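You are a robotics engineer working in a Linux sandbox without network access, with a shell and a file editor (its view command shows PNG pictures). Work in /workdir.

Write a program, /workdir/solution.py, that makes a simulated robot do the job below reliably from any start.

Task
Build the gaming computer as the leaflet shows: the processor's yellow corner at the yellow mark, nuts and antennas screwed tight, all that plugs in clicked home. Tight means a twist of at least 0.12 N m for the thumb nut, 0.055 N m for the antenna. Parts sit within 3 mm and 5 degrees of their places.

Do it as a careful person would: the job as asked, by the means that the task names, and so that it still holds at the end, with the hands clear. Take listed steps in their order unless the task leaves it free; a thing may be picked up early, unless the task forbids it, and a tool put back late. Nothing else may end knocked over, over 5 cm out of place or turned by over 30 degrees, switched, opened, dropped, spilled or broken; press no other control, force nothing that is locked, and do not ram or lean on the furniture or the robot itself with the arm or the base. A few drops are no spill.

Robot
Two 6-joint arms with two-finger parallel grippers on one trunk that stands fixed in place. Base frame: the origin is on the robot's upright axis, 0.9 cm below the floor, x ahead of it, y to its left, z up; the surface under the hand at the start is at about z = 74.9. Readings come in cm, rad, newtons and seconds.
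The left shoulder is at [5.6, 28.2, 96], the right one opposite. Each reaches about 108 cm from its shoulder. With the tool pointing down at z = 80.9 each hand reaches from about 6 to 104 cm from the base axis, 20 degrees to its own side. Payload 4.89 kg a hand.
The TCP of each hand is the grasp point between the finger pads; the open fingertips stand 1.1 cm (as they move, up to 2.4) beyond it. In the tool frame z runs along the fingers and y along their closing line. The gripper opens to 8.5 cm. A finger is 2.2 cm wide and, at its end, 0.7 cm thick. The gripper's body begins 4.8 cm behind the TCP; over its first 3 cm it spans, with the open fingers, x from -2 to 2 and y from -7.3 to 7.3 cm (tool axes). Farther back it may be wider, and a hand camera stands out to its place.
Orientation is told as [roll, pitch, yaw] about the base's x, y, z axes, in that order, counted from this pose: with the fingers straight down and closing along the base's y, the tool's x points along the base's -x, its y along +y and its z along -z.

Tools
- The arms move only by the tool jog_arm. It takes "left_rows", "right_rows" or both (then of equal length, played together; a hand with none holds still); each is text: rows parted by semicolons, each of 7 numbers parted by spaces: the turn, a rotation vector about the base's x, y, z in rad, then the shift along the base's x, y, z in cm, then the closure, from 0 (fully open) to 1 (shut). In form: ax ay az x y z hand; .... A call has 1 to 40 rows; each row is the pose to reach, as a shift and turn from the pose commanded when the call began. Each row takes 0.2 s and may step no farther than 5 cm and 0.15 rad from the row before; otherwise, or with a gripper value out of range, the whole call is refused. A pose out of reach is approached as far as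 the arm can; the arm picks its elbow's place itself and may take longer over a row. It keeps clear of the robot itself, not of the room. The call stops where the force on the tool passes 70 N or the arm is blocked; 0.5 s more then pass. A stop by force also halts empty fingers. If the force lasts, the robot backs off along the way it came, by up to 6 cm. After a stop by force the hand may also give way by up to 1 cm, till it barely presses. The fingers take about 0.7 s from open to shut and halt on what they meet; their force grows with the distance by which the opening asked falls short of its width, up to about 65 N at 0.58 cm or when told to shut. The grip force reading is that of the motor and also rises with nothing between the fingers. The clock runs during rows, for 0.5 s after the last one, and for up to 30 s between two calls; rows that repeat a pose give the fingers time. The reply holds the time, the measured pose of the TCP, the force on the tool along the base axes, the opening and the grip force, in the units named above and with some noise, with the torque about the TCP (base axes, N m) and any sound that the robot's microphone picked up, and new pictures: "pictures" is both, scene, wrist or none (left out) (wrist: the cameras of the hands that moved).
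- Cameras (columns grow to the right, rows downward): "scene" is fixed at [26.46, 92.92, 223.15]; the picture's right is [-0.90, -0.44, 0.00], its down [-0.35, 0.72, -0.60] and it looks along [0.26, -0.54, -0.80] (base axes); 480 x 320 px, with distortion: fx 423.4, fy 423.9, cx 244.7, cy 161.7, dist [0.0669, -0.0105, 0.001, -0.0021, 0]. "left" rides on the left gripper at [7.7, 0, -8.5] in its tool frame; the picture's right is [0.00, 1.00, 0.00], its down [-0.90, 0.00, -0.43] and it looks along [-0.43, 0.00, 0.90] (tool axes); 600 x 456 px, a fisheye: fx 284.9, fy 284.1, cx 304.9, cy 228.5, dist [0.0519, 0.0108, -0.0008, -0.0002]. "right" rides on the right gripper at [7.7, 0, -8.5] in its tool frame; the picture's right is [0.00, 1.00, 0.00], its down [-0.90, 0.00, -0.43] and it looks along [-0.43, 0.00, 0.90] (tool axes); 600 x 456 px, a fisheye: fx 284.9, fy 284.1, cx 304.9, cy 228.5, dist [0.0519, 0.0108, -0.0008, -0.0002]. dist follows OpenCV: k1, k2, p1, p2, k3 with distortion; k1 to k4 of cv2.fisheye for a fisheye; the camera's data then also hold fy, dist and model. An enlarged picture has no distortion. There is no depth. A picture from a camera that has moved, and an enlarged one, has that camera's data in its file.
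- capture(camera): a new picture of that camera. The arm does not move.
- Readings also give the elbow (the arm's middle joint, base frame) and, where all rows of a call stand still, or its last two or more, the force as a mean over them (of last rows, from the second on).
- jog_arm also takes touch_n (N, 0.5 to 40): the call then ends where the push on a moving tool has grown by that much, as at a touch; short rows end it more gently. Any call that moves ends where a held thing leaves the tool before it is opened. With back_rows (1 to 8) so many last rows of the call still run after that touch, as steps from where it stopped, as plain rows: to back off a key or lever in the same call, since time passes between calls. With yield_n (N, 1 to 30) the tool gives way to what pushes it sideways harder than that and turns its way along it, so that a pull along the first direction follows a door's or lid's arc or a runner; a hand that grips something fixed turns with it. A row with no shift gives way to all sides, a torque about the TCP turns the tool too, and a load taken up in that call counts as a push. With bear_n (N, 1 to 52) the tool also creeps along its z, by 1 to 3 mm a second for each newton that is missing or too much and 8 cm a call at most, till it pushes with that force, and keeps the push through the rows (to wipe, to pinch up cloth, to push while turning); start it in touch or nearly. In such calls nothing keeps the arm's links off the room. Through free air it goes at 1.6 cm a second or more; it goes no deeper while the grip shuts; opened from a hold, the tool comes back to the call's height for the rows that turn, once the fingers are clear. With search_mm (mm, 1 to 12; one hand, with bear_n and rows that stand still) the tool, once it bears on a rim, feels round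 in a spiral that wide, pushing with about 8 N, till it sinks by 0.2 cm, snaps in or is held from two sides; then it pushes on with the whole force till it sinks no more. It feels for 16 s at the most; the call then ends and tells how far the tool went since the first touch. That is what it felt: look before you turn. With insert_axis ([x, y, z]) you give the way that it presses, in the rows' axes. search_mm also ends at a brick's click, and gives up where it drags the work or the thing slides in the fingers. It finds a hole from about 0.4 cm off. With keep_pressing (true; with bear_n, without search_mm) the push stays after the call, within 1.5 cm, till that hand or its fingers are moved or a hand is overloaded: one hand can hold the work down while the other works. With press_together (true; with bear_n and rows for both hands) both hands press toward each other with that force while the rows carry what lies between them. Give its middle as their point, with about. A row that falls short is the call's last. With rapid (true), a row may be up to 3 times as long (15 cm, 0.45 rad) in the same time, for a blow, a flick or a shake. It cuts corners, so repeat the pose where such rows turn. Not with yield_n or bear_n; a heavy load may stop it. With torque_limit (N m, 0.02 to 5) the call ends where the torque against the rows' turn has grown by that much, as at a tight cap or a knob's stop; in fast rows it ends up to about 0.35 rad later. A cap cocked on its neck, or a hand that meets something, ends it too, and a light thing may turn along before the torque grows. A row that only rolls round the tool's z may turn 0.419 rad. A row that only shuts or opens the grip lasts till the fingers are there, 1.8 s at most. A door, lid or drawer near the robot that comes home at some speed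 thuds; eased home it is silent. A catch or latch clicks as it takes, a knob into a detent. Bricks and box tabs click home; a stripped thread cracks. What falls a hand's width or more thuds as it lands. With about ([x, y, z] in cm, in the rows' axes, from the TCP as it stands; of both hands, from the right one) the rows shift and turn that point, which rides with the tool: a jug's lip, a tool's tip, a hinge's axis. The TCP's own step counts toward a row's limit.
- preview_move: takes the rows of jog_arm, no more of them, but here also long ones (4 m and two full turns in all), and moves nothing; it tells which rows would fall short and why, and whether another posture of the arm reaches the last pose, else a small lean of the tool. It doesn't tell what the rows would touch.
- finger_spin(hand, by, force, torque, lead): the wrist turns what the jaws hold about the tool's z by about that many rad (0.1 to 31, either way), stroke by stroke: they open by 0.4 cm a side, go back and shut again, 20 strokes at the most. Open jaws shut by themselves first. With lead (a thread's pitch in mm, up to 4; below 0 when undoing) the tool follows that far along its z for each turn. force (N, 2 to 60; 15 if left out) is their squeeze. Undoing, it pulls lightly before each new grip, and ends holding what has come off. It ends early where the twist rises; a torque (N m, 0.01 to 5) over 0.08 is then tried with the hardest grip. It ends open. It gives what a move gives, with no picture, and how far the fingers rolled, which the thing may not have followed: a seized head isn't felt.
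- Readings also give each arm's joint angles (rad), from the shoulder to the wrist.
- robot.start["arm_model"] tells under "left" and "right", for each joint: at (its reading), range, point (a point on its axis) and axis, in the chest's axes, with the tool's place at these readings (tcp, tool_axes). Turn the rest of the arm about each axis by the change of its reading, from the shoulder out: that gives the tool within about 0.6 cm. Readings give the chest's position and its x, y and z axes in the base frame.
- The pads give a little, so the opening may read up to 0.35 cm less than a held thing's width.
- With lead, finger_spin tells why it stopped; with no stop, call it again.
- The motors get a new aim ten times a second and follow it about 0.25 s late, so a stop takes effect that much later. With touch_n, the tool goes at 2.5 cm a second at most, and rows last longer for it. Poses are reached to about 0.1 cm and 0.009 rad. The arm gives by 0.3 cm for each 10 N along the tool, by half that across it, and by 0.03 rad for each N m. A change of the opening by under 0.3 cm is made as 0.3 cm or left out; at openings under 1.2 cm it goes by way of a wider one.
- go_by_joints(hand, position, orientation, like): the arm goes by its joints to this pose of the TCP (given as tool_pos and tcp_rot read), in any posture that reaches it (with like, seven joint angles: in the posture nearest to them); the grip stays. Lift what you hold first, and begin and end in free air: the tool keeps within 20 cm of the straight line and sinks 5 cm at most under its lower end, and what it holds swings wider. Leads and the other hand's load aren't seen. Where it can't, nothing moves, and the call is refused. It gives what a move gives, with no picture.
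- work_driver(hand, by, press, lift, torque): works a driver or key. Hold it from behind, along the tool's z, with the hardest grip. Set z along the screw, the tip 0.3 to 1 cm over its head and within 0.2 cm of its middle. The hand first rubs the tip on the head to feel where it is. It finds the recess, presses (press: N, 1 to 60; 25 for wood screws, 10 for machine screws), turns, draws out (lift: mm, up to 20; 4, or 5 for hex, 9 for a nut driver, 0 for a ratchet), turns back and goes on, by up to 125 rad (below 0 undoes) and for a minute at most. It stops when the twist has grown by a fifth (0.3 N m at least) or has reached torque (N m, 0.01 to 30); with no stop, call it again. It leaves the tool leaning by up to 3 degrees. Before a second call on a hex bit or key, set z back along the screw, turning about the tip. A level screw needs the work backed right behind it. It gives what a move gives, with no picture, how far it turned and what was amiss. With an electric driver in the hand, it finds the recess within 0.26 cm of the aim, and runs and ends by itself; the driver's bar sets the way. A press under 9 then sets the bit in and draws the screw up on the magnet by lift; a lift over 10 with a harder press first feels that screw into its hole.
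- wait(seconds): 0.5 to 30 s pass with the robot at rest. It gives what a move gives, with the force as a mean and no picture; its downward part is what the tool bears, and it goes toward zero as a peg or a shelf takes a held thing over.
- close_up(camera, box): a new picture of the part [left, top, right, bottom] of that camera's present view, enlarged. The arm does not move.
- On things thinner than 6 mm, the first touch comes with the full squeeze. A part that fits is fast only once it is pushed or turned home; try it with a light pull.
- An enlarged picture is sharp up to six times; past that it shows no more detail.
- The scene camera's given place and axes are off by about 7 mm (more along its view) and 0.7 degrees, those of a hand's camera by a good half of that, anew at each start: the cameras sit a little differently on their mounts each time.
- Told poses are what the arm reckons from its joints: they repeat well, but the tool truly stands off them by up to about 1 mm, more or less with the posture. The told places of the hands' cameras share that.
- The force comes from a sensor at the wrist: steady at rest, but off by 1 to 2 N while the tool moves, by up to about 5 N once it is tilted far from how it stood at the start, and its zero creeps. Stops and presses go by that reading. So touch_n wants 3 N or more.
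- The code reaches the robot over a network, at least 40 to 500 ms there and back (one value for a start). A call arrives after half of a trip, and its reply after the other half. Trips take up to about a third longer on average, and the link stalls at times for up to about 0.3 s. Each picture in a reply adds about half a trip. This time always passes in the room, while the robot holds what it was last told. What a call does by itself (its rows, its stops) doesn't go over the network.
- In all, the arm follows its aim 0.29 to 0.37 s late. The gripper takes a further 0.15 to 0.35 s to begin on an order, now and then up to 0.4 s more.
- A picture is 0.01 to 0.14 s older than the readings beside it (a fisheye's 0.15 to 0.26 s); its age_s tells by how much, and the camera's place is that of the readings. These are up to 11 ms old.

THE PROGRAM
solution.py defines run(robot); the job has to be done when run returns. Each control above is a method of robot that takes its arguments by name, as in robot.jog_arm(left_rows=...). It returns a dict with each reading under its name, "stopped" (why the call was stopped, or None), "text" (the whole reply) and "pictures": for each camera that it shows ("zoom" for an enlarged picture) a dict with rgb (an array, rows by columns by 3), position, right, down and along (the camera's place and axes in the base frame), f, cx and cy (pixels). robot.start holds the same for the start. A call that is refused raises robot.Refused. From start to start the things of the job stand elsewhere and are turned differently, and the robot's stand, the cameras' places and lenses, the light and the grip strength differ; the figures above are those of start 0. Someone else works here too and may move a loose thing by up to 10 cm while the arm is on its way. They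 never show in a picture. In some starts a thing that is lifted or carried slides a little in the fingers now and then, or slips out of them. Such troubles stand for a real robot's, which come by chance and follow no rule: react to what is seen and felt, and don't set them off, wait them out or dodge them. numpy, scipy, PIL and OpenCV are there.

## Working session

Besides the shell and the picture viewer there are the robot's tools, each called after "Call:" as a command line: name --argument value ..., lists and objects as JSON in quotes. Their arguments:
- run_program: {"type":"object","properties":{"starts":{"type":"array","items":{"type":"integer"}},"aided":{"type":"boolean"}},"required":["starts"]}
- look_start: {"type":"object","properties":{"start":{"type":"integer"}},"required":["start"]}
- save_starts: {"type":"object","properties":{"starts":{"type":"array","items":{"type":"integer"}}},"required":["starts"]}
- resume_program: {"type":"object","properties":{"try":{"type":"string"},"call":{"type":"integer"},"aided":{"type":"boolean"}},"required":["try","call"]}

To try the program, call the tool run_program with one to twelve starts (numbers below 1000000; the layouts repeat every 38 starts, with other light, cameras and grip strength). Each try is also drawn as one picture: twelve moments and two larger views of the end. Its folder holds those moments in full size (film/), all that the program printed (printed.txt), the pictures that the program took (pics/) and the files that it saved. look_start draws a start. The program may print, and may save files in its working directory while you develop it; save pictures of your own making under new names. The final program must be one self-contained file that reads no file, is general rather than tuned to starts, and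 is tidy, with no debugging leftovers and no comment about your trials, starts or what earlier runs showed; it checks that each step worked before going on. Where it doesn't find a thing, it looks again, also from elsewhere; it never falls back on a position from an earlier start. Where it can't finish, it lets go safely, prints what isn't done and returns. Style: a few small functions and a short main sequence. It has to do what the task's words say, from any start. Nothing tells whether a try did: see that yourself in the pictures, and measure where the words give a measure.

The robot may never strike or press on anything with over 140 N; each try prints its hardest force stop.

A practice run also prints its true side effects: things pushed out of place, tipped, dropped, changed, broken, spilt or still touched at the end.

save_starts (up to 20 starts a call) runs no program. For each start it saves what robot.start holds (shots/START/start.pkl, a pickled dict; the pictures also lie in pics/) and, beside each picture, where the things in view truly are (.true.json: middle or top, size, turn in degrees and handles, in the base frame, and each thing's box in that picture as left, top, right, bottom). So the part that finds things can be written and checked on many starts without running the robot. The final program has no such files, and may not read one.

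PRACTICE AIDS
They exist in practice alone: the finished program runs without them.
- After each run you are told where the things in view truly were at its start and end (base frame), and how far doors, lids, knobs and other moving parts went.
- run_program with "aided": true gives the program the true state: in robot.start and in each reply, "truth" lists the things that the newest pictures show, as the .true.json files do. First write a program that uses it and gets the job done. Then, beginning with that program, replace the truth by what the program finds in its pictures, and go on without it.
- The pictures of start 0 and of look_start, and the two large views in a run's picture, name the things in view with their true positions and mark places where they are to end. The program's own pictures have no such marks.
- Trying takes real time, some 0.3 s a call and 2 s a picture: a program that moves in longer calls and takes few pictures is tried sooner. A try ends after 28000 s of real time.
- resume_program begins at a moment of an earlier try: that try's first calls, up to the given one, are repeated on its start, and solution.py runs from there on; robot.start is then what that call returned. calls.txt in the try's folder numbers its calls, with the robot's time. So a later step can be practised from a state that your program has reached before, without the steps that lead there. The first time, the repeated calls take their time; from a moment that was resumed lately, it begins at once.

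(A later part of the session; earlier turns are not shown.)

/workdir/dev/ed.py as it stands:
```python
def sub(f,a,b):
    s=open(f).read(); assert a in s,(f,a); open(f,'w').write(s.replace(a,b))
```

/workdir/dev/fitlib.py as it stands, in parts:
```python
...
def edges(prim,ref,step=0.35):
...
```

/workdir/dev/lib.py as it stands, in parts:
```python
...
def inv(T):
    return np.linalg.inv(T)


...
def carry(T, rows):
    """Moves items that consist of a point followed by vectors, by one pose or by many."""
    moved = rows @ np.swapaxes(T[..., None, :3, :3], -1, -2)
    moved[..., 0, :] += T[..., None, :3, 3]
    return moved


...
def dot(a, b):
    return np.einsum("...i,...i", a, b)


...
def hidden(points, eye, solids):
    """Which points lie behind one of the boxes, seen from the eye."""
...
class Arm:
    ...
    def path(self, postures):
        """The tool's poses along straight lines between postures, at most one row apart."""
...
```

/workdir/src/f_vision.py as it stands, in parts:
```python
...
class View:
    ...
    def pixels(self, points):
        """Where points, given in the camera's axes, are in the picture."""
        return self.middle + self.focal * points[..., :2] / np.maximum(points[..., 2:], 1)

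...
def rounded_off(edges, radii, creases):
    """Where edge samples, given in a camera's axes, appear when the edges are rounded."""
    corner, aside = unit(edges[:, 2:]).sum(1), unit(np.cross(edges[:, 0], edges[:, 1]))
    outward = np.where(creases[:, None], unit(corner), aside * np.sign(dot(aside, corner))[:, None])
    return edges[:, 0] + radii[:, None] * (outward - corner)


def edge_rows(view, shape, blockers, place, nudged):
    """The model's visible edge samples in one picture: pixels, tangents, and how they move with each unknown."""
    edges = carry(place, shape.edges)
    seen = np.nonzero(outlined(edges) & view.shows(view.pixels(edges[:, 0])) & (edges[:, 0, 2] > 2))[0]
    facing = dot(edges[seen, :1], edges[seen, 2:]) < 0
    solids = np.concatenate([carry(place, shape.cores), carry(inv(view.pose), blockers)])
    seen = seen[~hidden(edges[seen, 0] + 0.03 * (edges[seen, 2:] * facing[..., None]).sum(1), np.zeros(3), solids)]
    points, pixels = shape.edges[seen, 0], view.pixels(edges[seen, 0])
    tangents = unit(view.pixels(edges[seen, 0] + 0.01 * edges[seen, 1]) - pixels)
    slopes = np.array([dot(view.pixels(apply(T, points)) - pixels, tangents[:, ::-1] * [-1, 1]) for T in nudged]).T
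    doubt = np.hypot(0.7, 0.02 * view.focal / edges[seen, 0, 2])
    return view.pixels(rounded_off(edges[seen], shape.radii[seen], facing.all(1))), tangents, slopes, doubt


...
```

```bash
cd /workdir && cat src/i_moves.py src/j_skills.py src/k_main.py
```

```text
# ---------------------------------------------------------------------------------------------------- planning

@dataclass
class Move:
    """What an arm does next with a part: the grip that it takes, if any, a skill and where that leads."""
    cost: float
    arm: Arm
    grip: Grips
    skill: callable
    goal: tuple


def first_grips(bench, part, arm, grips):
    """The grips by which an arm can take a part where it is, or the one by which it holds it."""
    if part.holder in bench.arms:
        return replace(arm.grip, cost=np.float64(0))[None] if part.holder is arm else grips[:0]
    turns = part.turns if part.kind.torque else part.turns[:1]
    costs = grip_costs(arm, grips, part.pose @ turns, bench.obstacles(part))
    return cheapest(replace(grips, tool=turns[costs.argmin(0)] @ grips.tool), costs)


def seat_costs(bench, part, arm, grips):
    """What the grips cost at the seat, for each turn in which the part fits; the leaflet's turn is preferred."""
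    seats = pose(0.2 * Z) @ bench.frame.pose @ part.seat @ part.turns
    costs = grip_costs(arm, grips, seats, bench.obstacles(part)) + np.where(grips.mounts, 0, np.inf)
    costs[1:] += 0 if part.kind.torque else 3
    return costs


def mountings(bench, part, starts):
    for arm, grips in starts.items():
        costs = seat_costs(bench, part, arm, grips)
        if np.isfinite(costs).any():
            turn, grip = np.unravel_index(costs.argmin(), costs.shape)
            yield Move(costs.min(), arm, grips[grip], mount, (part.turns[turn],))


def free_places(bench, part):
    """Poses in which a part could stand on the table or on the floor of a tray."""
    points = bench.frame.pose[:3, 3] + RANDOM.uniform(-1, 1, (1500, 3)) * [25, 45, 0]
    points[:, 2] = bench.ground(points, part)
    points = points[(bench.inland(points) > 2) & (points[:, 2] < bench.frame.pose[2, 3] + 0.6)]
    places = pose(points) @ yawed(RANDOM.uniform(-np.pi, np.pi, len(points)))
    x, y, _ = part.size / 2 + 1
    return places[clearance(carry(places, box(-x, x, -y, y, 0.2, 12)[None]), bench.obstacles(part), 0.2) > 0.1][:150]


def relays(bench, part, starts, ends):
    """Setting a part down on its foot where it can be taken anew for mounting."""
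    foot = part.shape.solids[part.shape.solids[:, 0, 2].argmin()]
    places = free_places(bench, part)
    if len(places) and 2 * norm(foot[1:3]).min() > 0.12 * part.size[2]:
        obstacles = bench.obstacles(part)
        onward = np.hstack([grip_costs(arm, grips.some(60), places, obstacles) for arm, grips in ends.items()])
        for arm, grips in starts.items():
            grips = grips.some(60)
            costs = grip_costs(arm, grips, places, obstacles) + onward.min(1, initial=np.inf)[:, None] + 3
            if np.isfinite(costs).any():
                place, grip = np.unravel_index(costs.argmin(), costs.shape)
                yield Move(costs.min(), arm, grips[grip], set_down, (places[place],))


def passing_costs(givers, takers):
    """What it costs to pass a part from each giver's grip to each taker's; infinite where the hands would meet."""
    def swept(grips):
        return np.concatenate([carry(grips.tool @ pose(-back * Z), grips.hands()[:, 4:]) for back in (0, 5)], 1)

    if not len(givers) or not len(takers):
        return np.full((1, len(givers)), np.inf)
    hands = swept(givers)
    room = np.array([clearance(hands, hand, 3) for hand in swept(takers)])
    return np.where(room > 0.7, takers.cost[:, None] + givers.cost + 4 + 0.7 * (3 - room) ** 2, np.inf)


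def meeting(bench, part, giver, given, taken):
    """A pose of the part over the table at which both hands can hold it with ease; None if there is none."""
    arms, count = (giver, bench.other(giver)), 8000
    points = RANDOM.uniform([62, -20, 14], [86, 20, 28], (count, 3)) + bench.frame.pose[2, 3] * Z
    places = pose(points, Rotation.random(count, RANDOM).as_rotvec()) @ pose(-part.middle)
    strain = 0.02 * points[:, 2] + 0.2 * np.maximum(7 - bench.inland(points), 0)
    for arm, grip in zip(arms, (given, taken)):
        strain += (arm.posture(places @ grip.tool)[:, 3:] - [0.6, 0, 0]) ** 2 @ [1, 1.5, 0.08]
        strain[arm.spare(places @ grip.tool) < 5] = np.inf
    places = places[np.argsort(strain)[:min(np.isfinite(strain).sum(), 80)]]
    for place in places:
        a, b = (arm.solids(place @ grip.tool @ pose([0 * Z, -7 * Z]), gripper(grip.width + SLACK))
                for arm, grip in zip(arms, (given, taken)))
        links = np.minimum(clearance(a[:, -4:], b[0], 4), clearance(b[:, -4:], a[0], 4))
        if links.min() >= 4 and clearance(np.concatenate([a, b]), bench.obstacles(part), 3).min() >= 3:
            return place
    return None


def handovers(bench, part, starts, ends):
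    """Passing a part to the other hand, which mounts it or passes it back."""
    takers = {arm: grips.some(40) for arm, grips in ends.items()}
    for _ in range(3):
        for arm, grips in starts.items():
            givers, taken = grips.some(60), takers[bench.other(arm)]
            costs = passing_costs(givers, taken)
            for index in np.argsort(costs, axis=None)[:min(np.isfinite(costs).sum(), 4)]:
                taker, giver = np.unravel_index(index, costs.shape)
                place = meeting(bench, part, arm, givers[giver], taken[taker])
                if place is not None:
                    yield Move(costs[taker, giver], arm, givers[giver], hand_over, (taken[taker], place))
                    break
        between = grips_of(part).some(120)
        takers = {arm: cheapest(between, passing_costs(between, takers[bench.other(arm)].some(12))).some(30)
                  for arm in bench.arms}


def slides(part, place):
    """How a part that rests at a place would slide under pushes at its rim: its poses, and the fingertips' points."""
    middle, points = apply(place, part.middle), corners(carry(place, part.shape.solids))
    outline = points[ConvexHull(points[:, :2]).vertices]
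    outline[:, 2] = middle[2] = max(middle[2] + 0.1, points[:, 2].max() - 2)
    spread_squared, shares = dot(outline - middle, outline - middle).max() * 0.9, np.linspace(0, 1, 7)[:, None]
    for start, end in zip(outline, np.roll(outline, -1, 0)):
        inward, length = unit(np.cross(Z, end - start)), norm(end - start)
        contacts = np.linspace(0.8, length - 0.8, int(length / 3) + 2) if length > 2.5 else ()
        for along, slant, distance in itertools.product(contacts, (-0.3, 0, 0.3), (1, 2.2, 3.5)):
            contact, force = start + along * unit(end - start), apply(yawed(slant), inward)
            rate = np.cross(contact - middle, force)[2] / spread_squared + 1e-6
            motion = about(middle + np.cross(Z, force) / rate, shares * np.r_[0 * Z, rate * distance * Z])
            tips = carry(motion, np.array([[contact - 0.8 * inward]]))[:, 0, 0]
            yield motion @ place, np.vstack([contact - 2.2 * inward, tips])


def reach_left(arms, grips, places):
    """How much reach the best of the grips leaves at each place."""
    tools = (places[:, None] @ grips.tool).reshape(-1, 4, 4)
    return np.max([arm.spare(pose(3 * Z) @ tools).reshape(len(places), -1).max(1) for arm in arms], 0)


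def pushing(bench, part, places, tips):
    """The move that pushes a part through these poses; None if there is no room or reach for it."""
    obstacles = bench.obstacles(part)
    room = clearance(carry(places[::3], part.shape.solids), obstacles[1:], 0.4)
    if room[1:].min() < min(room[0], 0.2) - 0.15 or bench.inland(apply(places[-1], part.middle), 30) < 2:
        return None
    for arm in bench.arms:
        grips = pokes()[(arm.spare(pose(tips[0] + 3 * Z) @ pokes().tool) > 0)]
        grips = cheapest(grips, grip_costs(arm, grips, pose(tips[-1:]), obstacles))
        beside = np.concatenate([obstacles, carry(places[0], part.shape.solids)])
        grips = cheapest(grips, grip_costs(arm, grips, pose(tips[:1]), beside))
        grips = cheapest(grips, grip_costs(arm, grips, pose(tips[4:5]), obstacles))
        if len(grips):
            return Move(0, arm, None, push, (pose(tips) @ grips.tool[grips.cost.argmin()], places[-1]))
    return None


def pushes(bench, part):
    """The first of a few pushes along the table after which a hand can take the part."""
    grips = grips_of(part)[from_above(part.pose @ grips_of(part).tool)]
    steep = grips[(part.pose @ grips.tool)[:, 2, 2] > -0.75].some(150)
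    beam = [(part.pose, None)]
    for _ in range(6):
        tries = [(places, tips, first) for place, first in beam for places, tips in slides(part, place)]
        if not tries:
            return
        gains, beam = reach_left(bench.arms, steep, np.array([places[-1] for places, _, _ in tries])), []
        for places, tips, first in (tries[index] for index in np.argsort(-gains)):
            if len(beam) < 10 and all(np.dot(gap(places[-1], other), (1, 7)) > 1.5 for other, _ in beam):
                move = pushing(bench, part, places, tips)
                if move:
                    beam.append((places[-1], first or move))
        for place, first in beam:
            if any(np.isfinite(grip_costs(arm, grips, place[None], bench.obstacles(part))).any() for arm in bench.arms):
                yield first
                return


def next_move(bench, part):
    """The first move of the cheapest way to bring a part into its seat."""
    grips = grips_of(part)
    mounting = grips[grips.mounts]
    moves = list(mountings(bench, part, {arm: first_grips(bench, part, arm, mounting) for arm in bench.arms}))
    if not any(move.cost < 7 for move in moves):
        starts = {arm: first_grips(bench, part, arm, grips) for arm in bench.arms}
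        ends = {arm: cheapest(mounting, seat_costs(bench, part, arm, mounting)) for arm in bench.arms}
        moves += [*relays(bench, part, starts, ends)]
        if not any(move.cost < 9 for move in moves):
            moves += [*handovers(bench, part, starts, ends)]
    if not moves and part.holder not in bench.arms:
        moves = list(pushes(bench, part))
    if not moves:
        raise Trouble("no way to take it to its seat was found")
    return min(moves, key=lambda move: move.cost)


# ------------------------------------------------------------------------------------------------------ skills

def hover(bench, arm, tool):
    """Goes to where the hand and its load are clear of all that may stand under a pose."""
    bench.park(bench.other(arm))
    low = corners(carry(tool @ arm.hold, arm.load.shape.solids) if arm.load else carry(tool, gripper(arm.opening)))
    bench.travel(arm, arm.above(tool, max(bench.frame.pose[2, 3] + 12 - low[:, 2].min(), 7)))


def approach(bench, arm, part, grip):
    """Looks at a part twice on the way to just above a grip; returns the way from the grip to there."""
    arm.opening = grip.width + SLACK
    hover(bench, arm, part.pose @ grip.tool)
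    tilt = 0.002 if part.holder else 0.02
    views = [bench.look(arm, corners(part.solids), 2)]
    watch(bench, views, part, [0.2, 0.2, 0.03, tilt, tilt, 0.02])
    tool = part.pose @ grip.tool
    up = unit(Z - tool[:3, 1] * tool[2, 1])
    depth = corners(part.solids)[:, 2].max() - corners(carry(tool, gripper(arm.opening)[:4]))[:, 2].min()
    bench.travel(arm, arm.above(pose(depth * up) @ tool, 2))
    views.append(bench.look(arm, corners(part.solids)))
    watch(bench, views, part, [0.08, 0.08, 0.08, tilt, tilt, 0.01])
    if part.kind is PROCESSOR:
        check_corner(views, part)
    arm.line(pose((depth + 0.4) * up) @ part.pose @ grip.tool)
    return (depth + 0.4) * up


def enter(arm, part, grip):
    """Goes from just outside a grip into it; where the bite is small, until the fingertips touch."""
    goal, shallow = part.pose @ grip.tool, grip.bite < 0.5
    arm.line(goal @ pose(0.2 * shallow * Z), step=0.1 if shallow else 0.4, touch_n=4)
    if gap(arm.tool, goal)[0] > 0.3:
        raise Trouble("the fingers met something on the way to it")


def close_on(arm, part, grip):
    enter(arm, part, grip)
    arm.jaws(grip.width - 0.25 if grip.bite < 0.5 else 0)
    if not arm.holds(grip):
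        arm.jaws(grip.width + SLACK)
        raise Trouble("the jaws did not get it")
    part.holder, arm.load, arm.grip, arm.hold = arm, part, grip, inv(arm.tool) @ part.pose
    arm.hold[1, 3] -= apply(arm.hold, grip.tool[:3, 3])[1]


def pick(bench, arm, part, grip):
    approach(bench, arm, part, grip)
    try:
        close_on(arm, part, grip)
    finally:
        arm.shift(3 * Z, step=0.6)


def set_down(bench, arm, part, place):
    hover(bench, arm, place @ inv(arm.hold))
    watch_load(bench, arm, bench.look(arm, corners(part.solids), 2), 0.1)
    bench.travel(arm, pose(Z) @ place @ inv(arm.hold))
    arm.shift(-1.3 * Z, step=0.1, touch_n=4)
    if (part.pose - place)[2, 3] > 0.35:
        arm.shift(2 * Z)
        raise Trouble("something lies where it was to be set down")
    arm.let_go(None)
    arm.shift(3 * Z, step=0.8)


def hand_over(bench, giver, part, grip, place):
    taker = bench.other(giver)
    taker.opening = grip.width + SLACK
    bench.park(taker)
    bench.travel(giver, place @ inv(giver.hold))
    watch_load(bench, giver, bench.look(giver, corners(part.solids), 2), 0.15)
    bench.travel(taker, part.pose @ grip.tool @ pose(-7 * Z))
    watch(bench, [bench.look(taker, corners(part.solids))], part, [0.15, 0.15, 0.15, 0.01, 0.01, 0.01])
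    outside = part.pose @ grip.tool @ pose(-6 * Z)
    taker.line(outside)
    try:
        close_on(taker, part, grip)
    except Trouble:
        taker.line(outside)
        raise
    giver.let_go(taker)
    giver.line(giver.aim @ pose(-7 * Z), step=1)


def push(bench, arm, part, tools, place):
    arm.opening = 0
    hover(bench, arm, tools[0])
    before = part.pose
    watch(bench, [bench.look(arm, corners(part.solids), 2)], part, [0.2, 0.2, 0, 0, 0, 0.02])
    tools = part.pose @ inv(before) @ tools
    bench.travel(arm, pose(3 * Z) @ tools[0])
    blocked = arm.line(tools[0], step=0.4, touch_n=4) or arm.jog(tools[1:], touch_n=7)
    part.pose, part.holder, part.lost = part.pose if blocked else place, None, True
    arm.shift(0.6 * unit((tools[-2] - tools[-1])[:3, 3]))
    arm.line(arm.above(arm.aim, 4))


def line_up(bench, arm, part, turn):
    """Brings the held part just over the mouth of its seat."""
    def over(height):
        return pose((part.kind.mouth + height) * Z) @ bench.frame.pose @ part.seat @ turn @ inv(arm.hold)

    hover(bench, arm, over(0))
    view = bench.look(arm, np.vstack([corners(bench.frame.solids), corners(part.solids)]))
    watch_frame(bench, view, 0.25)
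    watch_load(bench, arm, view, 0.1)
    bench.travel(arm, arm.above(over(0), 1.5))
    view = bench.look(arm, corners(part.solids), 2.5)
    watch_frame(bench, view, 0.06)
    watch_load(bench, arm, view, 0.06)
    arm.line(over(0.4), rest=2)


def mount(bench, arm, part, turn):
    """Puts the held part into its seat, and pushes it home if the grip allows."""
    line_up(bench, arm, part, turn)
    clicks, kind = arm.clicks, part.kind
    for force, options in ((8, {}), (15, {}), (10, {"search_mm": 3})):
        arm.press(force, **options)
        if arm.clicks > clicks or bench.offset(part)[1] < kind.rests:
            break
    else:
        arm.shift(2.5 * Z, step=0.6)
        bench.move(part, part.pose @ about(part.middle, np.r_[0, 0, 0, np.pi * np.array(kind.mistaken)] * part.strayed))
        raise Trouble("it does not go into its seat")
    for force in (25, 38, 52):
        if kind.clicks and arm.clicks == clicks and bench.offset(part)[1] > -0.4:
            arm.press(force)
    part.fast = kind.clicks and arm.clicks > clicks
    arm.let_go(bench.frame)
    part.pose = bench.frame.pose @ part.seat @ turn
    inspect(bench, arm, part)


def inspect(bench, arm, part):
    """Lifts the hand off a part and sees whether that is in its seat."""
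    depth = corners(part.solids)[:, 2].max() - corners(arm.body[:4])[:, 2].min()
    arm.shift((max(depth, 0) + 0.6) * Z, step=0.8)
    arm.line(arm.above(arm.aim, 1.5))
    view = bench.look(arm, corners(part.solids), 3)
    watch_frame(bench, view, 0.2)
    watch(bench, [view], part, [0.08, 0.08, 0.2, 0.025, 0.025, 0.015])
    if not bench.seated(part):
        raise Trouble("it does not sit right")
    if not part.kind.clicks and not part.kind.torque:
        part.fast = True


def press_home(bench, part):
    """Presses on a part that stands in its seat with the shut fingertips until it clicks."""
    def top():
        return bench.frame.pose @ part.seat @ pose(part.size[2] * Z)

    costs = {arm: grip_costs(arm, pokes(), top()[None], bench.obstacles(part))[0] for arm in bench.arms}
    arm = min(costs, key=lambda each: costs[each].min())
    if np.isinf(costs[arm].min()):
        raise Trouble("no finger reaches its top")
    tool, clicks, arm.opening = pokes().tool[costs[arm].argmin()], arm.clicks, 0
    hover(bench, arm, top() @ tool)
    watch_frame(bench, bench.look(arm, corners(bench.frame.solids)), 0.2)
    bench.travel(arm, pose(Z) @ top() @ tool)
    for force in (20, 36, 52, 52):
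        if arm.clicks == clicks:
            arm.press(force)
    part.fast = arm.clicks > clicks
    inspect(bench, arm, part)
    if not part.fast:
        raise Trouble("it did not click")


def widest_sweep(bench, part):
    """The arm, the first grip and the angle of the best clockwise stroke about a part on its stud."""
    grips, options = grips_of(part)[grips_of(part).mounts], []
    for arm in bench.arms:
        costs = worst = grip_costs(arm, grips, part.pose @ part.turns, bench.obstacles(part))
        for steps in range(1, 14):
            worst = np.maximum(worst, np.roll(costs, steps, 0))
            turn, grip = np.unravel_index(worst.argmin(), worst.shape)
            first = replace(grips[grip], tool=part.turns[turn] @ grips.tool[grip])
            options.append((worst.min() + 25 / steps, arm, first, steps * 2 * np.pi / len(part.turns)))
    cost, *sweep = min(options, key=lambda option: option[0])
    if np.isinf(cost):
        raise Trouble("no hand has the room to turn it")
    return sweep


def stroke(arm, part, grip, tools, squeeze):
    """Turns a part through one stroke and opens the jaws; returns the twist with which it held against them."""
    arm.jaws(grip.width - squeeze)
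    if not arm.holds(grip):
        raise Trouble("the jaws did not get it")
    arm.jog(pose(-0.08 * Z) @ np.array([*tools[1:], tools[-1], tools[-1]]))
    held = arm.twist(part.pose[:3, 3])
    arm.jaws(grip.width + SLACK)
    return held - arm.twist(part.pose[:3, 3])


def screw_tight(bench, part):
    """Turns a part on its stud until it is tight. The pads squeeze lightly, so that they slip before harm is done."""
    part.pose = pose(0.15 * Z) @ bench.frame.pose @ part.seat
    arm, grip, sweep = widest_sweep(bench, part)
    approach(bench, arm, part, grip)
    tools, squeeze = part.pose @ yawed(np.linspace(0, -sweep, int(sweep / 0.12) + 2)) @ grip.tool, 0.15
    try:
        enter(arm, part, grip)
        for _ in range(int(70 / sweep)):
            twist = stroke(arm, part, grip, tools, squeeze)
            part.fast = twist > 1.3 * part.kind.torque + 0.02
            if part.fast:
                return
            squeeze += 0.08 * (twist > 0.05)
            arm.jog([*tools[-2::-1], tools[0]])
        raise Trouble("it does not get tight")
    finally:
        arm.opening = grip.width + SLACK
        inspect(bench, arm, part)


# --------------------------------------------------------------------------------------------------------- job

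def advance(bench, part):
    """Takes a part one move nearer to being fast in its seat."""
    if bench.frame.lost:
        refind(bench, bench.frame)
    elif part.lost:
        locate(bench, part)
    elif part.holder is bench.frame and part.kind.torque:
        screw_tight(bench, part)
    elif part.holder is bench.frame and part.kind.clicks:
        press_home(bench, part)
    else:
        move = next_move(bench, part)
        if move.grip is not None and part.holder is not move.arm:
            pick(bench, move.arm, part, move.grip)
        move.skill(bench, move.arm, part, *move.goal)


def install(bench, part):
    patience = 50
    while not part.fast:
        if patience < 0:
            raise Trouble(f"the {part.name} could not be mounted")
        try:
            advance(bench, part)
            patience -= 1
        except (Trouble, bench.robot.Refused) as trouble:
            print(f"Trying the {part.name} again: {trouble}")
            part.lost = part.holder not in bench.arms
            patience -= 5


def clear_hands(bench):
    for arm in bench.arms:
        try:
            if arm.load:
                arm.shift(-30 * Z, step=0.5, touch_n=4)
                arm.let_go(None)
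                arm.shift(4 * Z)
            bench.park(arm)
        except (Trouble, bench.robot.Refused) as trouble:
            print(f"Clearing the {arm.side} hand: {trouble}")


def run(robot):
    bench = Bench(robot)
    try:
        look_around(bench)
        for part in bench.parts:
            install(bench, part)
        print("The computer is built.")
    except (Trouble, robot.Refused) as trouble:
        mounted = [part.name for part in bench.parts if part.fast]
        print(f"Stopped: {trouble}. Not done:", ", ".join(step[0] for step in STEPS if step[0] not in mounted))
    clear_hands(bench)
```

```bash
cd /workdir && cat dev/x_dbg.py dev/x_crack.py dev/blob.py dev/ed.py dev/build.py dev/mont.py; ls; ls runs 2>/dev/null | tail -20
```

```text
import pickle,re,time,types,traceback
np.set_printoptions(precision=2,suppress=True,linewidth=220)
N=[0]; TRUTH=[]; CASES=[]
def log(*a):
    s=re.sub(r'\s+',' ',' '.join(map(str,a))).replace('[ ','[').replace(' ]',']')
    with open('log.txt','a') as f: print(re.sub(r'(?<![\d.])0\.(?=\d)','.',s),file=f)
def true_off(thing,place):
    c=apply(place,thing.middle); L=[t for t in TRUTH if thing.name.split()[-1] in t['name'] and 'centre' in t]
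    if not L: return ''
    t=min(L,key=lambda t:norm(c-t['centre'])); return 'TRUE %s tilt %s'%((t['centre']-c).round(2),t.get('tilt'))
def overlay(bench,views,thing,place,tag):
  for i,v in enumerate(views):
    im=np.ascontiguousarray(v.rgb[...,::-1]); P=inv(v.pose)@place; blockers=np.concatenate([o.cores for o in bench.things if o is not thing])
    try:
        px,tn,*_=edge_rows(v,thing.shape,np.concatenate([blockers,v.blockers]),P,[P])
        for p,t in zip(px,tn): cv2.line(im,tuple(np.rint((p-2*t)*16).astype(int).tolist()),tuple(np.rint((p+2*t)*16).astype(int).tolist()),(255,0,255),1,8,4)
    except Exception as e: pass
    cv2.imwrite('%s%04d%s_%s.jpg'%(tag,N[0],'abc'[i]*(len(views)>1),thing.name.split()[-1]),im)
def wrap(f):
    old=globals()[f.__name__[1:]]; globals()[f.__name__[1:]]=functools.wraps(old)(lambda *a,**k:f(old,*a,**k))
SC=[]
@wrap
def _placed(old,*a,**k):
    r=old(*a,**k); SC.append('%.2f'%r[1]); return r
@wrap
def _judged(old,*a,**k):
    r=old(*a,**k); SC[-1]+='/%.2f'%r[0]; return r
@wrap
def _watch(old,bench,views,thing,sigma,axes=None):
    T=thing.pose; SC.clear()
    with open('cases.pkl','ab') as f: pickle.dump(dict(n=N[0],views=[(v.n,v.pose,v.focal,v.middle,v.blockers.astype('f4')) for v in views],name=thing.name,poses=[t.pose for t in bench.things],k=bench.frame.scale,sigma=sigma,axes=axes,truth=[t for t in TRUTH if thing.name.split()[-1] in t['name']]),f)
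    try: old(bench,views,thing,sigma,axes)
    finally:
        log('watch',thing.name,*SC,thing.centre-apply(T,thing.middle),np.degrees(rotvec(thing.pose@inv(T))).round(1),true_off(thing,thing.pose))
        if thing.lost or thing is not bench.frame: overlay(bench,views[-1:],thing,thing.pose,'w')
@wrap
def _sharpen(old,bench,views,part,guess):
    SC.clear(); r=old(bench,views,part,guess); log('sharpen',*SC,apply(r[1],part.middle),'up',r[1][2,:3],true_off(part,r[1])); overlay(bench,views,part,r[1],'s'); return r
@wrap
def _adjust(old,b,*a):
    SC.clear(); old(b,*a); log('adjust',*SC,'k %.4f'%b.frame.scale,true_off(b.frame,b.frame.pose))
@wrap
def _next_move(old,b,p):
    m=old(b,p); log('plan',m.arm.side,m.skill.__name__,'%.1f'%m.cost,'' if m.grip is None else 'z %s w %.2f'%(m.grip.tool[:3,2],m.grip.width)); return m
@wrap
def _stroke(old,arm,part,grip,tools,squeeze):
    r=old(arm,part,grip,tools,squeeze); log('stroke %.3f'%r,'sq %.2f'%squeeze,len(tools)); return r
@wrap
def _inspect(old,b,a,p):
    try: old(b,a,p)
    finally: log('offset',np.array(b.offset(p)),p.fast)
@wrap
def _advance(old,b,p):
    if not any(a.load for a in b.arms): snap(b)
    try: old(b,p)
    except (Trouble,b.robot.Refused) as e: log('TROUBLE',N[0],p.name,e); raise
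@wrap
def _install(old,b,p):
    if not p.fast: log('=====',p.name,N[0]); old(b,p)
_look=Bench.look
def look(b,*a,**k):
    v=_look(b,*a,**k); v.n=N[0]; return v
Bench.look=look
_press=Arm.press
def press(a,*x,**k):
    _press(a,*x,**k)
    if a.load: log('height',np.array(B[0].offset(a.load)))
Arm.press=press
class Spy:
    def __init__(s,r): s.r=r; s.start=r.start; s.Refused=r.Refused
    def __getattr__(s,n):
        def f(**k):
            r=getattr(s.r,n)(**k); N[0]+=1
            if 'truth' in r: TRUTH[:]=r['truth'] if isinstance(r['truth'],list) else r['truth']['things']
            if n not in('close_up','preview_move'):
                sd=k.get('hand') or ('left' if 'left_rows' in k else 'right')
                ex={a[-11:]:b for a,b in r.items() if not re.match('left|right|chest|clock|text|pictures|truth|stopped',a)}
                st=(r['stopped'] or '').replace('the force on the tool changed by as much as was asked','touch').split('; the commanded')[0].replace('stopped in ','')
                log(N[0],'%.0fs'%r['clock'],sd[0],k.get(sd+'_rows','').count(';')+1,*['%s=%s'%x for x in k.items() if 'rows' not in x[0] and x[0] not in('hand','insert_axis')],np.array(r[sd+'_tool_pos']),'F',np.array(r[sd+'_force']),'Mz',r[sd+'_wrist_torque'][2],'w',r[sd+'_gripper_width'],r[sd+'_finger_force'],st[:250],ex or '',*[l for l in r['text'].split('\n') if not re.match('left|right|chest|clock|stopped|heard|the (left|right) tool went',l)])
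            return r
        return f
def snap(b):
    sp=b.robot; st=dict(start={k:v for k,v in sp.start.items() if k not in('truth','text','arm_model')},n=N[0],k=b.frame.scale,lens=[a.lens for a in b.arms],op=[a.opening for a in b.arms],aim=[a.aim for a in b.arms],poses=[t.pose for t in b.things],lk=b.things[1].scale,
       parts=[(p.fast,p.lost,p.strayed,b.things.index(p.holder) if p.holder in b.things else None) for p in b.parts])
    st['start']['pictures']={k:{a:(c.shape if a=='rgb' else c) for a,c in v.items()} for k,v in st['start']['pictures'].items()}
    with open('snaps.pkl','ab') as f: pickle.dump(st,f)
    log('snap',N[0])
B=[]
@wrap
def _look_around(old,b):
    B.append(b)
    if 'STATE' not in globals(): return old(b)
    st=STATE; k=st['k']; P=st['poses']
    b.things=[Thing('frame',FRAME,k,P[0]),Thing('leaflet',LEAFLET,st['lk'],P[1]),Thing('left tray',LEFT_TRAY,k,P[2]),Thing('right tray',RIGHT_TRAY,k,P[3])]; b.frame=b.things[0]; b.trays=b.things[2:]
    b.parts=[Part(n,kd,b.things[2+(sd=='right')],a,c) for n,kd,sd,a,c in STEPS]; b.things+=b.parts
    for p,T,(d,l,sy,h) in zip(b.parts,P[4:],st['parts']): p.pose,p.fast,p.lost,p.strayed,p.holder=T,d,l,sy,None if h is None else b.things[h]
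    for a,l,o,m in zip(b.arms,st['lens'],st['op'],st['aim']): a.lens,a.opening,a.aim,a.tool,a.width=l,o,m,m,o
@wrap
def _run(old,robot):
    sp=Spy(robot)
    if 'BLOB' in globals():
        import base64; st=globals()['STATE']=pickle.loads(base64.b64decode(BLOB)); sp.start=st['start']; N[0]=st['n']
        for v in sp.start['pictures'].values(): v['rgb']=np.zeros(v['rgb'],np.uint8)
    try: old(sp)
    except Exception: log('CRASH',traceback.format_exc()); print(traceback.format_exc()[-700:])
@wrap
def _clear_hands(old,b):
    if all(p.fast for p in b.parts):
      for p in (b.parts[17],b.parts[2]):
        a,g,sw=widest_sweep(b,p)
        if g.tool[2,2]<-.999:
            log('CRACKTEST',p.name); approach(b,a,p,g); enter(a,p,g)
            for t in (p.kind.torque,.2,.3,.45,.7,1.1):
                r=a.read(b.robot.finger_spin(hand=a.side,by=3,lead=.7,torque=t,force=20)); a.aim=a.tool
                if r.get('heard'): break
            a.shift(5*Z)
    old(b)
import sys,pickle,base64
def items(p):
    with open(p,'rb') as f:
        while True:
            try: yield pickle.load(f)
            except EOFError: return
if __name__=='__main__':
    st=[s for s in items(sys.argv[1]+'/snaps.pkl') if s['n']==int(sys.argv[2])][0]
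    open('/workdir/dev/x_blob.py','w').write('BLOB=%r\n'%base64.b64encode(pickle.dumps(st)))
def sub(f,a,b):
    s=open(f).read(); assert a in s,(f,a); open(f,'w').write(s.replace(a,b))
import sys,glob
extra=sys.argv[1:]
src=''.join(open(f).read() for f in sorted(glob.glob('/workdir/src/*.py')))
open('/workdir/dev/lib.py','w').write(src)
open('/workdir/solution.py','w').write(src.rstrip()+'\n'+''.join('\n\n'+open(f).read() for f in extra))
import sys,pickle,glob,cv2,numpy as np
def mont(fs,n,s,out='dev/m.png'):
    ims=[]
    for f in fs:
        i=pickle.load(open(f,'rb'))['rgb'] if f.endswith('pkl') else cv2.imread(f)[...,::-1]
        k=s/max(i.shape[:2]); i=cv2.resize(i,None,fx=k,fy=k,interpolation=3); i=np.pad(i,((0,max(0,s-i.shape[0])),(0,max(0,s-i.shape[1])),(0,0)))[:s,:s].copy()
        cv2.putText(i,f.split('/')[-1][:-4],(3,14),0,.5,(255,255,0),1); ims.append(i)
    while len(ims)%n: ims.append(ims[0]*0)
    cv2.imwrite(out,np.vstack([np.hstack(ims[i:i+n]) for i in range(0,len(ims),n)])[...,::-1])
if __name__=='__main__': mont(sys.argv[3:],int(sys.argv[1]),int(sys.argv[2]))
dev
pics
runs
shots
solution.py
src
start0
012_start23
012_start24
012_start4
012_start7
013_start13
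013_start15
013_start19
013_start51
014_start0
014_start2
015_start2
015_start38
015_start5
015_start9
016_start0
016_start1
016_start18
016_start19
016_start3
016_start5
```

```bash
cd /workdir && python - <<'E'
import sys; sys.path.insert(0,'dev')
from ed import sub
sub('src/f_vision.py','''    facing = dot(edges[seen, :1], edges[seen, 2:]) < 0
    solids = np.concatenate([carry(place, shape.cores), carry(inv(view.pose), blockers)])
    seen = seen[~hidden(edges[seen, 0] + 0.03 * (edges[seen, 2:] * facing[..., None]).sum(1), np.zeros(3), solids)]
''','''    facing = dot(edges[:, :1], edges[:, 2:]) < 0
    proud = edges[:, 0] + 0.03 * (edges[:, 2:] * facing[..., None]).sum(1)
    solids = np.concatenate([carry(place, shape.cores), carry(inv(view.pose), blockers)])
    seen = seen[~hidden(proud[seen], np.zeros(3), solids)]
''')
sub('src/f_vision.py','''    return view.pixels(rounded_off(edges[seen], shape.radii[seen], facing.all(1))), tangents, slopes, doubt''','''    return view.pixels(rounded_off(edges[seen], shape.radii[seen], facing[seen].all(1))), tangents, slopes, doubt''')
E
ls runs/016_start0; tail -5 runs/016_start0/log.txt | cut -c1-300; python dev/build.py dev/x_dbg.py dev/x_crack.py; cat dev/sim.py
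```

```text
calls.txt
film
film.png
log.txt
pics
printed.txt
solution.py
16 47s l 20 [80. 12.36 95.16] F [1. -1.1 1.2] Mz -.12 w 8.52 .0 
18 51s l 16 [74.71 4.75 89.78] F [-.1 -.3 .2] Mz .01 w 8.52 .1 
20 56s l 17 [65.25 -8.84 102.58] F [-.5 1.3 -2.2] Mz -.07 w 8.52 .0 
22 60s l 14 [77.84 2.55 90.4] F [.5 -.1 -.7] Mz .04 w 8.52 .1 
CRASH Traceback (most recent call last): File "solution.py", line 1821, in _run try: old(sp) ~~~^^^^ File "solution.py", line 1708, in run look_around(bench) ~~~~~~~~~~~^^^^^^^ File "solution.py", line 1737, in <lambda> old=globals()[f.__name__[1:]]; globals()[f.__name__[1:]]=functools.wraps(old)(la
# planner dry run on true layouts
from layout import *
import time
C=pickle.load(open('dev/cards.pk','rb'))
def bench_of(s):
    k,frame,trays,parts,arms=layout(s); b=Bench.__new__(Bench); b.arms,b.frame,b.trays,b.parts=arms,frame,[*trays.values()],parts
    b.things=[frame,*b.trays,*parts]
    if s in C: parts[11].pose=C[s]['card']; b.things.append(Thing('l',LEAFLET,1.01,C[s]['leaflet']))
    return b
def dry(b,p):
    out=''
    for _ in range(12):
        try: m=next_move(b,p)
        except Trouble: return out+'**FAIL'
        a=m.arm; out+=a.side[0].upper()
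        for x in b.arms: x.grip=None
        if m.skill is mount: return out+'%d%s'%(round(np.degrees(np.arccos(min(1,-m.grip.tool[2,2])))),'r'*bool(not p.kind.torque and m.goal[0][0,0]<.9))
        if m.skill is set_down: p.pose,p.holder=m.goal[0],None; out+='d%.0f'%m.cost
        if m.skill is push: out+='p%.0f/%.0f'%(np.degrees(rotvec(m.goal[1]@inv(p.pose))[2]),norm(m.goal[0][-1,:3,3]-m.goal[0][1,:3,3])); p.pose,p.holder=m.goal[1],None
        if m.skill is hand_over: p.holder=b.other(a); p.holder.grip,p.pose=m.goal; out+='h%.0f'%m.cost
    return out+'**LOOP'
if __name__=='__main__':
  only=os.environ.get('ONLY')
  for s in map(int,sys.argv[1:]):
    b=bench_of(s); out=[]
    for i,p in enumerate(b.parts):
        if not only or i==int(only):
            t0=time.time(); o=dry(b,p); p.pose=b.frame.pose@p.seat
            if p.kind.torque:
                try: a,g,sw=widest_sweep(b,p); o+='/%s%d:%d'%(a.side[0],round(np.degrees(np.arccos(min(1,-g.tool[2,2])))),round(np.degrees(sw)))
                except Trouble: o+='**NOTURN'
            if time.time()-t0>8: o+='(%.0fs)'%(time.time()-t0)
            out.append(p.name.split()[-1][:2]+':'+o)
        p.pose,p.holder=b.frame.pose@p.seat,b.frame
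    print(s,*out,flush=True)
```

Call:
run_program --starts '[0,5]' --aided true

```text
start 0: the program ran to its end; ended at 747 s after 267 calls; force stops 0; side effects: none; picture: runs/017_start0/film.png
truly, at the start (base frame, cm): computer frame middle [77.7, 2.2, 77.2], turned -90.0 degrees; processor middle [71.6, 38.6, 76.4], turned -93.0 degrees; cooler middle [75.4, 27.0, 77.0], turned -92.0 degrees; thumb nut middle [77.4, 40.4, 77.5], turned -93.0 degrees; cooler fan middle [88.0, 29.7, 76.1], turned -92.0 degrees; antenna middle [90.3, 39.9, 79.6], turned -93.0 degrees; thumb nut middle [77.2, 35.9, 77.5], turned -93.0 degrees; cooler fan middle [87.7, 22.9, 76.1], turned -92.0 degrees; antenna middle [90.2, 35.4, 79.6], turned -93.0 degrees; small heat sink middle [83.8, 37.8, 76.1], turned -93.0 degrees; memory stick middle [76.6, -19.7, 77.3], turned -88.0 degrees; memory stick middle [76.7, -23.6, 77.3], turned -88.0 degrees; power module middle [71.0, -35.4, 77.0], turned -88.0 degrees; sound card middle [74.8, -35.3, 77.8], turned -88.0 degrees; graphics card middle [95.2, -20.1, 78.5], turned -104.0 degrees; purple drive middle [78.8, -34.7, 80.3], turned -88.0 degrees
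truly, at the end (base frame, cm): computer frame middle [77.6, 2.3, 77.2], turned -90.0 degrees; processor middle [81.3, 10.1, 77.4], turned -90.0 degrees; cooler middle [81.2, 10.1, 79.4], turned -90.0 degrees; thumb nut middle [77.4, 40.5, 77.5], turned -92.0 degrees; cooler fan middle [88.0, 29.8, 76.1], turned -92.0 degrees; antenna middle [90.3, 40.0, 79.6], turned -92.0 degrees; thumb nut middle [81.2, 15.0, 80.8], turned -37.0 degrees; cooler fan middle [87.7, 23.0, 76.1], turned -92.0 degrees; antenna middle [90.1, 35.6, 79.6], turned -92.0 degrees; small heat sink middle [83.8, 37.9, 76.1], turned -92.0 degrees; memory stick middle [76.6, -19.7, 77.3], turned -88.0 degrees; memory stick middle [76.7, -23.6, 77.3], turned -88.0 degrees; power module middle [71.0, -35.4, 77.0], turned -88.0 degrees; sound card middle [74.8, -35.3, 77.8], turned -88.0 degrees; graphics card middle [95.2, -20.1, 78.5], turned -104.0 degrees; purple drive middle [78.8, -34.7, 80.3], turned -88.0 degrees
Trying the first thumb nut again: the jaws did not get it
Trying the first thumb nut again: the jaws did not get it
Trying the first thumb nut again: the jaws did not get it
Trying the first thumb nut again: the jaws did not get it
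Trying the first thumb nut again: the jaws did not get it
Trying the first thumb nut again: the jaws did not get it
Trying the first thumb nut again: the jaws did not get it
Trying the first thumb nut again: the jaws did not get it
Trying the first thumb nut again: the jaws did not get it
Stopped: the first thumb nut could not be mounted. Not done: first thumb nut, second thumb nut, first fan, second fan, heat sink, first memory stick, second memory stick, power module, sound card, graphics card, purple drive, orange drive, teal drive, flash key, first antenna, second antenna

start 5: the program ran to its end; ended at 847 s after 284 calls; force stops 0; side effects: none; picture: runs/017_start5/film.png
truly, at the start (base frame, cm): computer frame middle [81.8, 3.2, 75.3], turned 177.0 degrees; processor middle [71.9, 46.4, 74.5], turned -93.0 degrees; cooler middle [75.5, 34.7, 75.2], turned -93.0 degrees; thumb nut middle [77.7, 48.0, 75.6], turned -93.0 degrees; cooler fan middle [88.1, 37.2, 74.2], turned -93.0 degrees; antenna middle [90.6, 47.3, 77.8], turned -93.0 degrees; thumb nut middle [77.5, 43.5, 75.6], turned -93.0 degrees; cooler fan middle [87.7, 30.5, 74.2], turned -93.0 degrees; antenna middle [90.4, 42.8, 77.8], turned -93.0 degrees; small heat sink middle [84.1, 45.4, 74.2], turned -93.0 degrees; memory stick middle [80.0, -15.8, 75.4], turned -89.0 degrees; memory stick middle [80.1, -19.8, 75.4], turned -89.0 degrees; power module middle [74.4, -31.6, 75.2], turned -89.0 degrees; sound card middle [78.2, -31.5, 76.0], turned -89.0 degrees; graphics card middle [93.8, -22.6, 76.9], turned -89.0 degrees; purple drive middle [82.2, -30.9, 78.4], turned -89.0 degrees
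truly, at the end (base frame, cm): computer frame middle [81.5, 3.2, 75.3], turned 176.0 degrees; processor middle [89.0, -0.8, 75.6], turned 176.0 degrees; cooler middle [89.0, -0.9, 77.6], turned 177.0 degrees; thumb nut middle [77.7, 48.0, 75.6], turned -93.0 degrees; cooler fan middle [88.1, 37.2, 74.2], turned -93.0 degrees; antenna middle [90.6, 47.3, 77.8], turned -93.0 degrees; thumb nut middle [94.0, -1.1, 78.9], turned 139.0 degrees; cooler fan middle [87.7, 30.5, 74.2], turned -93.0 degrees; antenna middle [90.4, 42.8, 77.8], turned -93.0 degrees; small heat sink middle [84.1, 45.4, 74.2], turned -93.0 degrees; memory stick middle [80.0, -15.8, 75.4], turned -89.0 degrees; memory stick middle [80.1, -19.8, 75.4], turned -89.0 degrees; power module middle [74.4, -31.6, 75.2], turned -89.0 degrees; sound card middle [78.2, -31.5, 76.0], turned -89.0 degrees; graphics card middle [93.8, -22.6, 76.9], turned -89.0 degrees; purple drive middle [82.2, -30.9, 78.4], turned -89.0 degrees
Trying the first thumb nut again: it does not sit right
Trying the first thumb nut again: the jaws did not get it
Trying the first thumb nut again: the jaws did not get it
Trying the first thumb nut again: the jaws did not get it
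Trying the first thumb nut again: the jaws did not get it
Trying the first thumb nut again: the jaws did not get it
Trying the first thumb nut again: the jaws did not get it
Trying the first thumb nut again: the jaws did not get it
Trying the first thumb nut again: the jaws did not get it
Stopped: the first thumb nut could not be mounted. Not done: first thumb nut, second thumb nut, first fan, second fan, heat sink, first memory stick, second memory stick, power module, sound card, graphics card, purple drive, orange drive, teal drive, flash key, first antenna, second antenna
```

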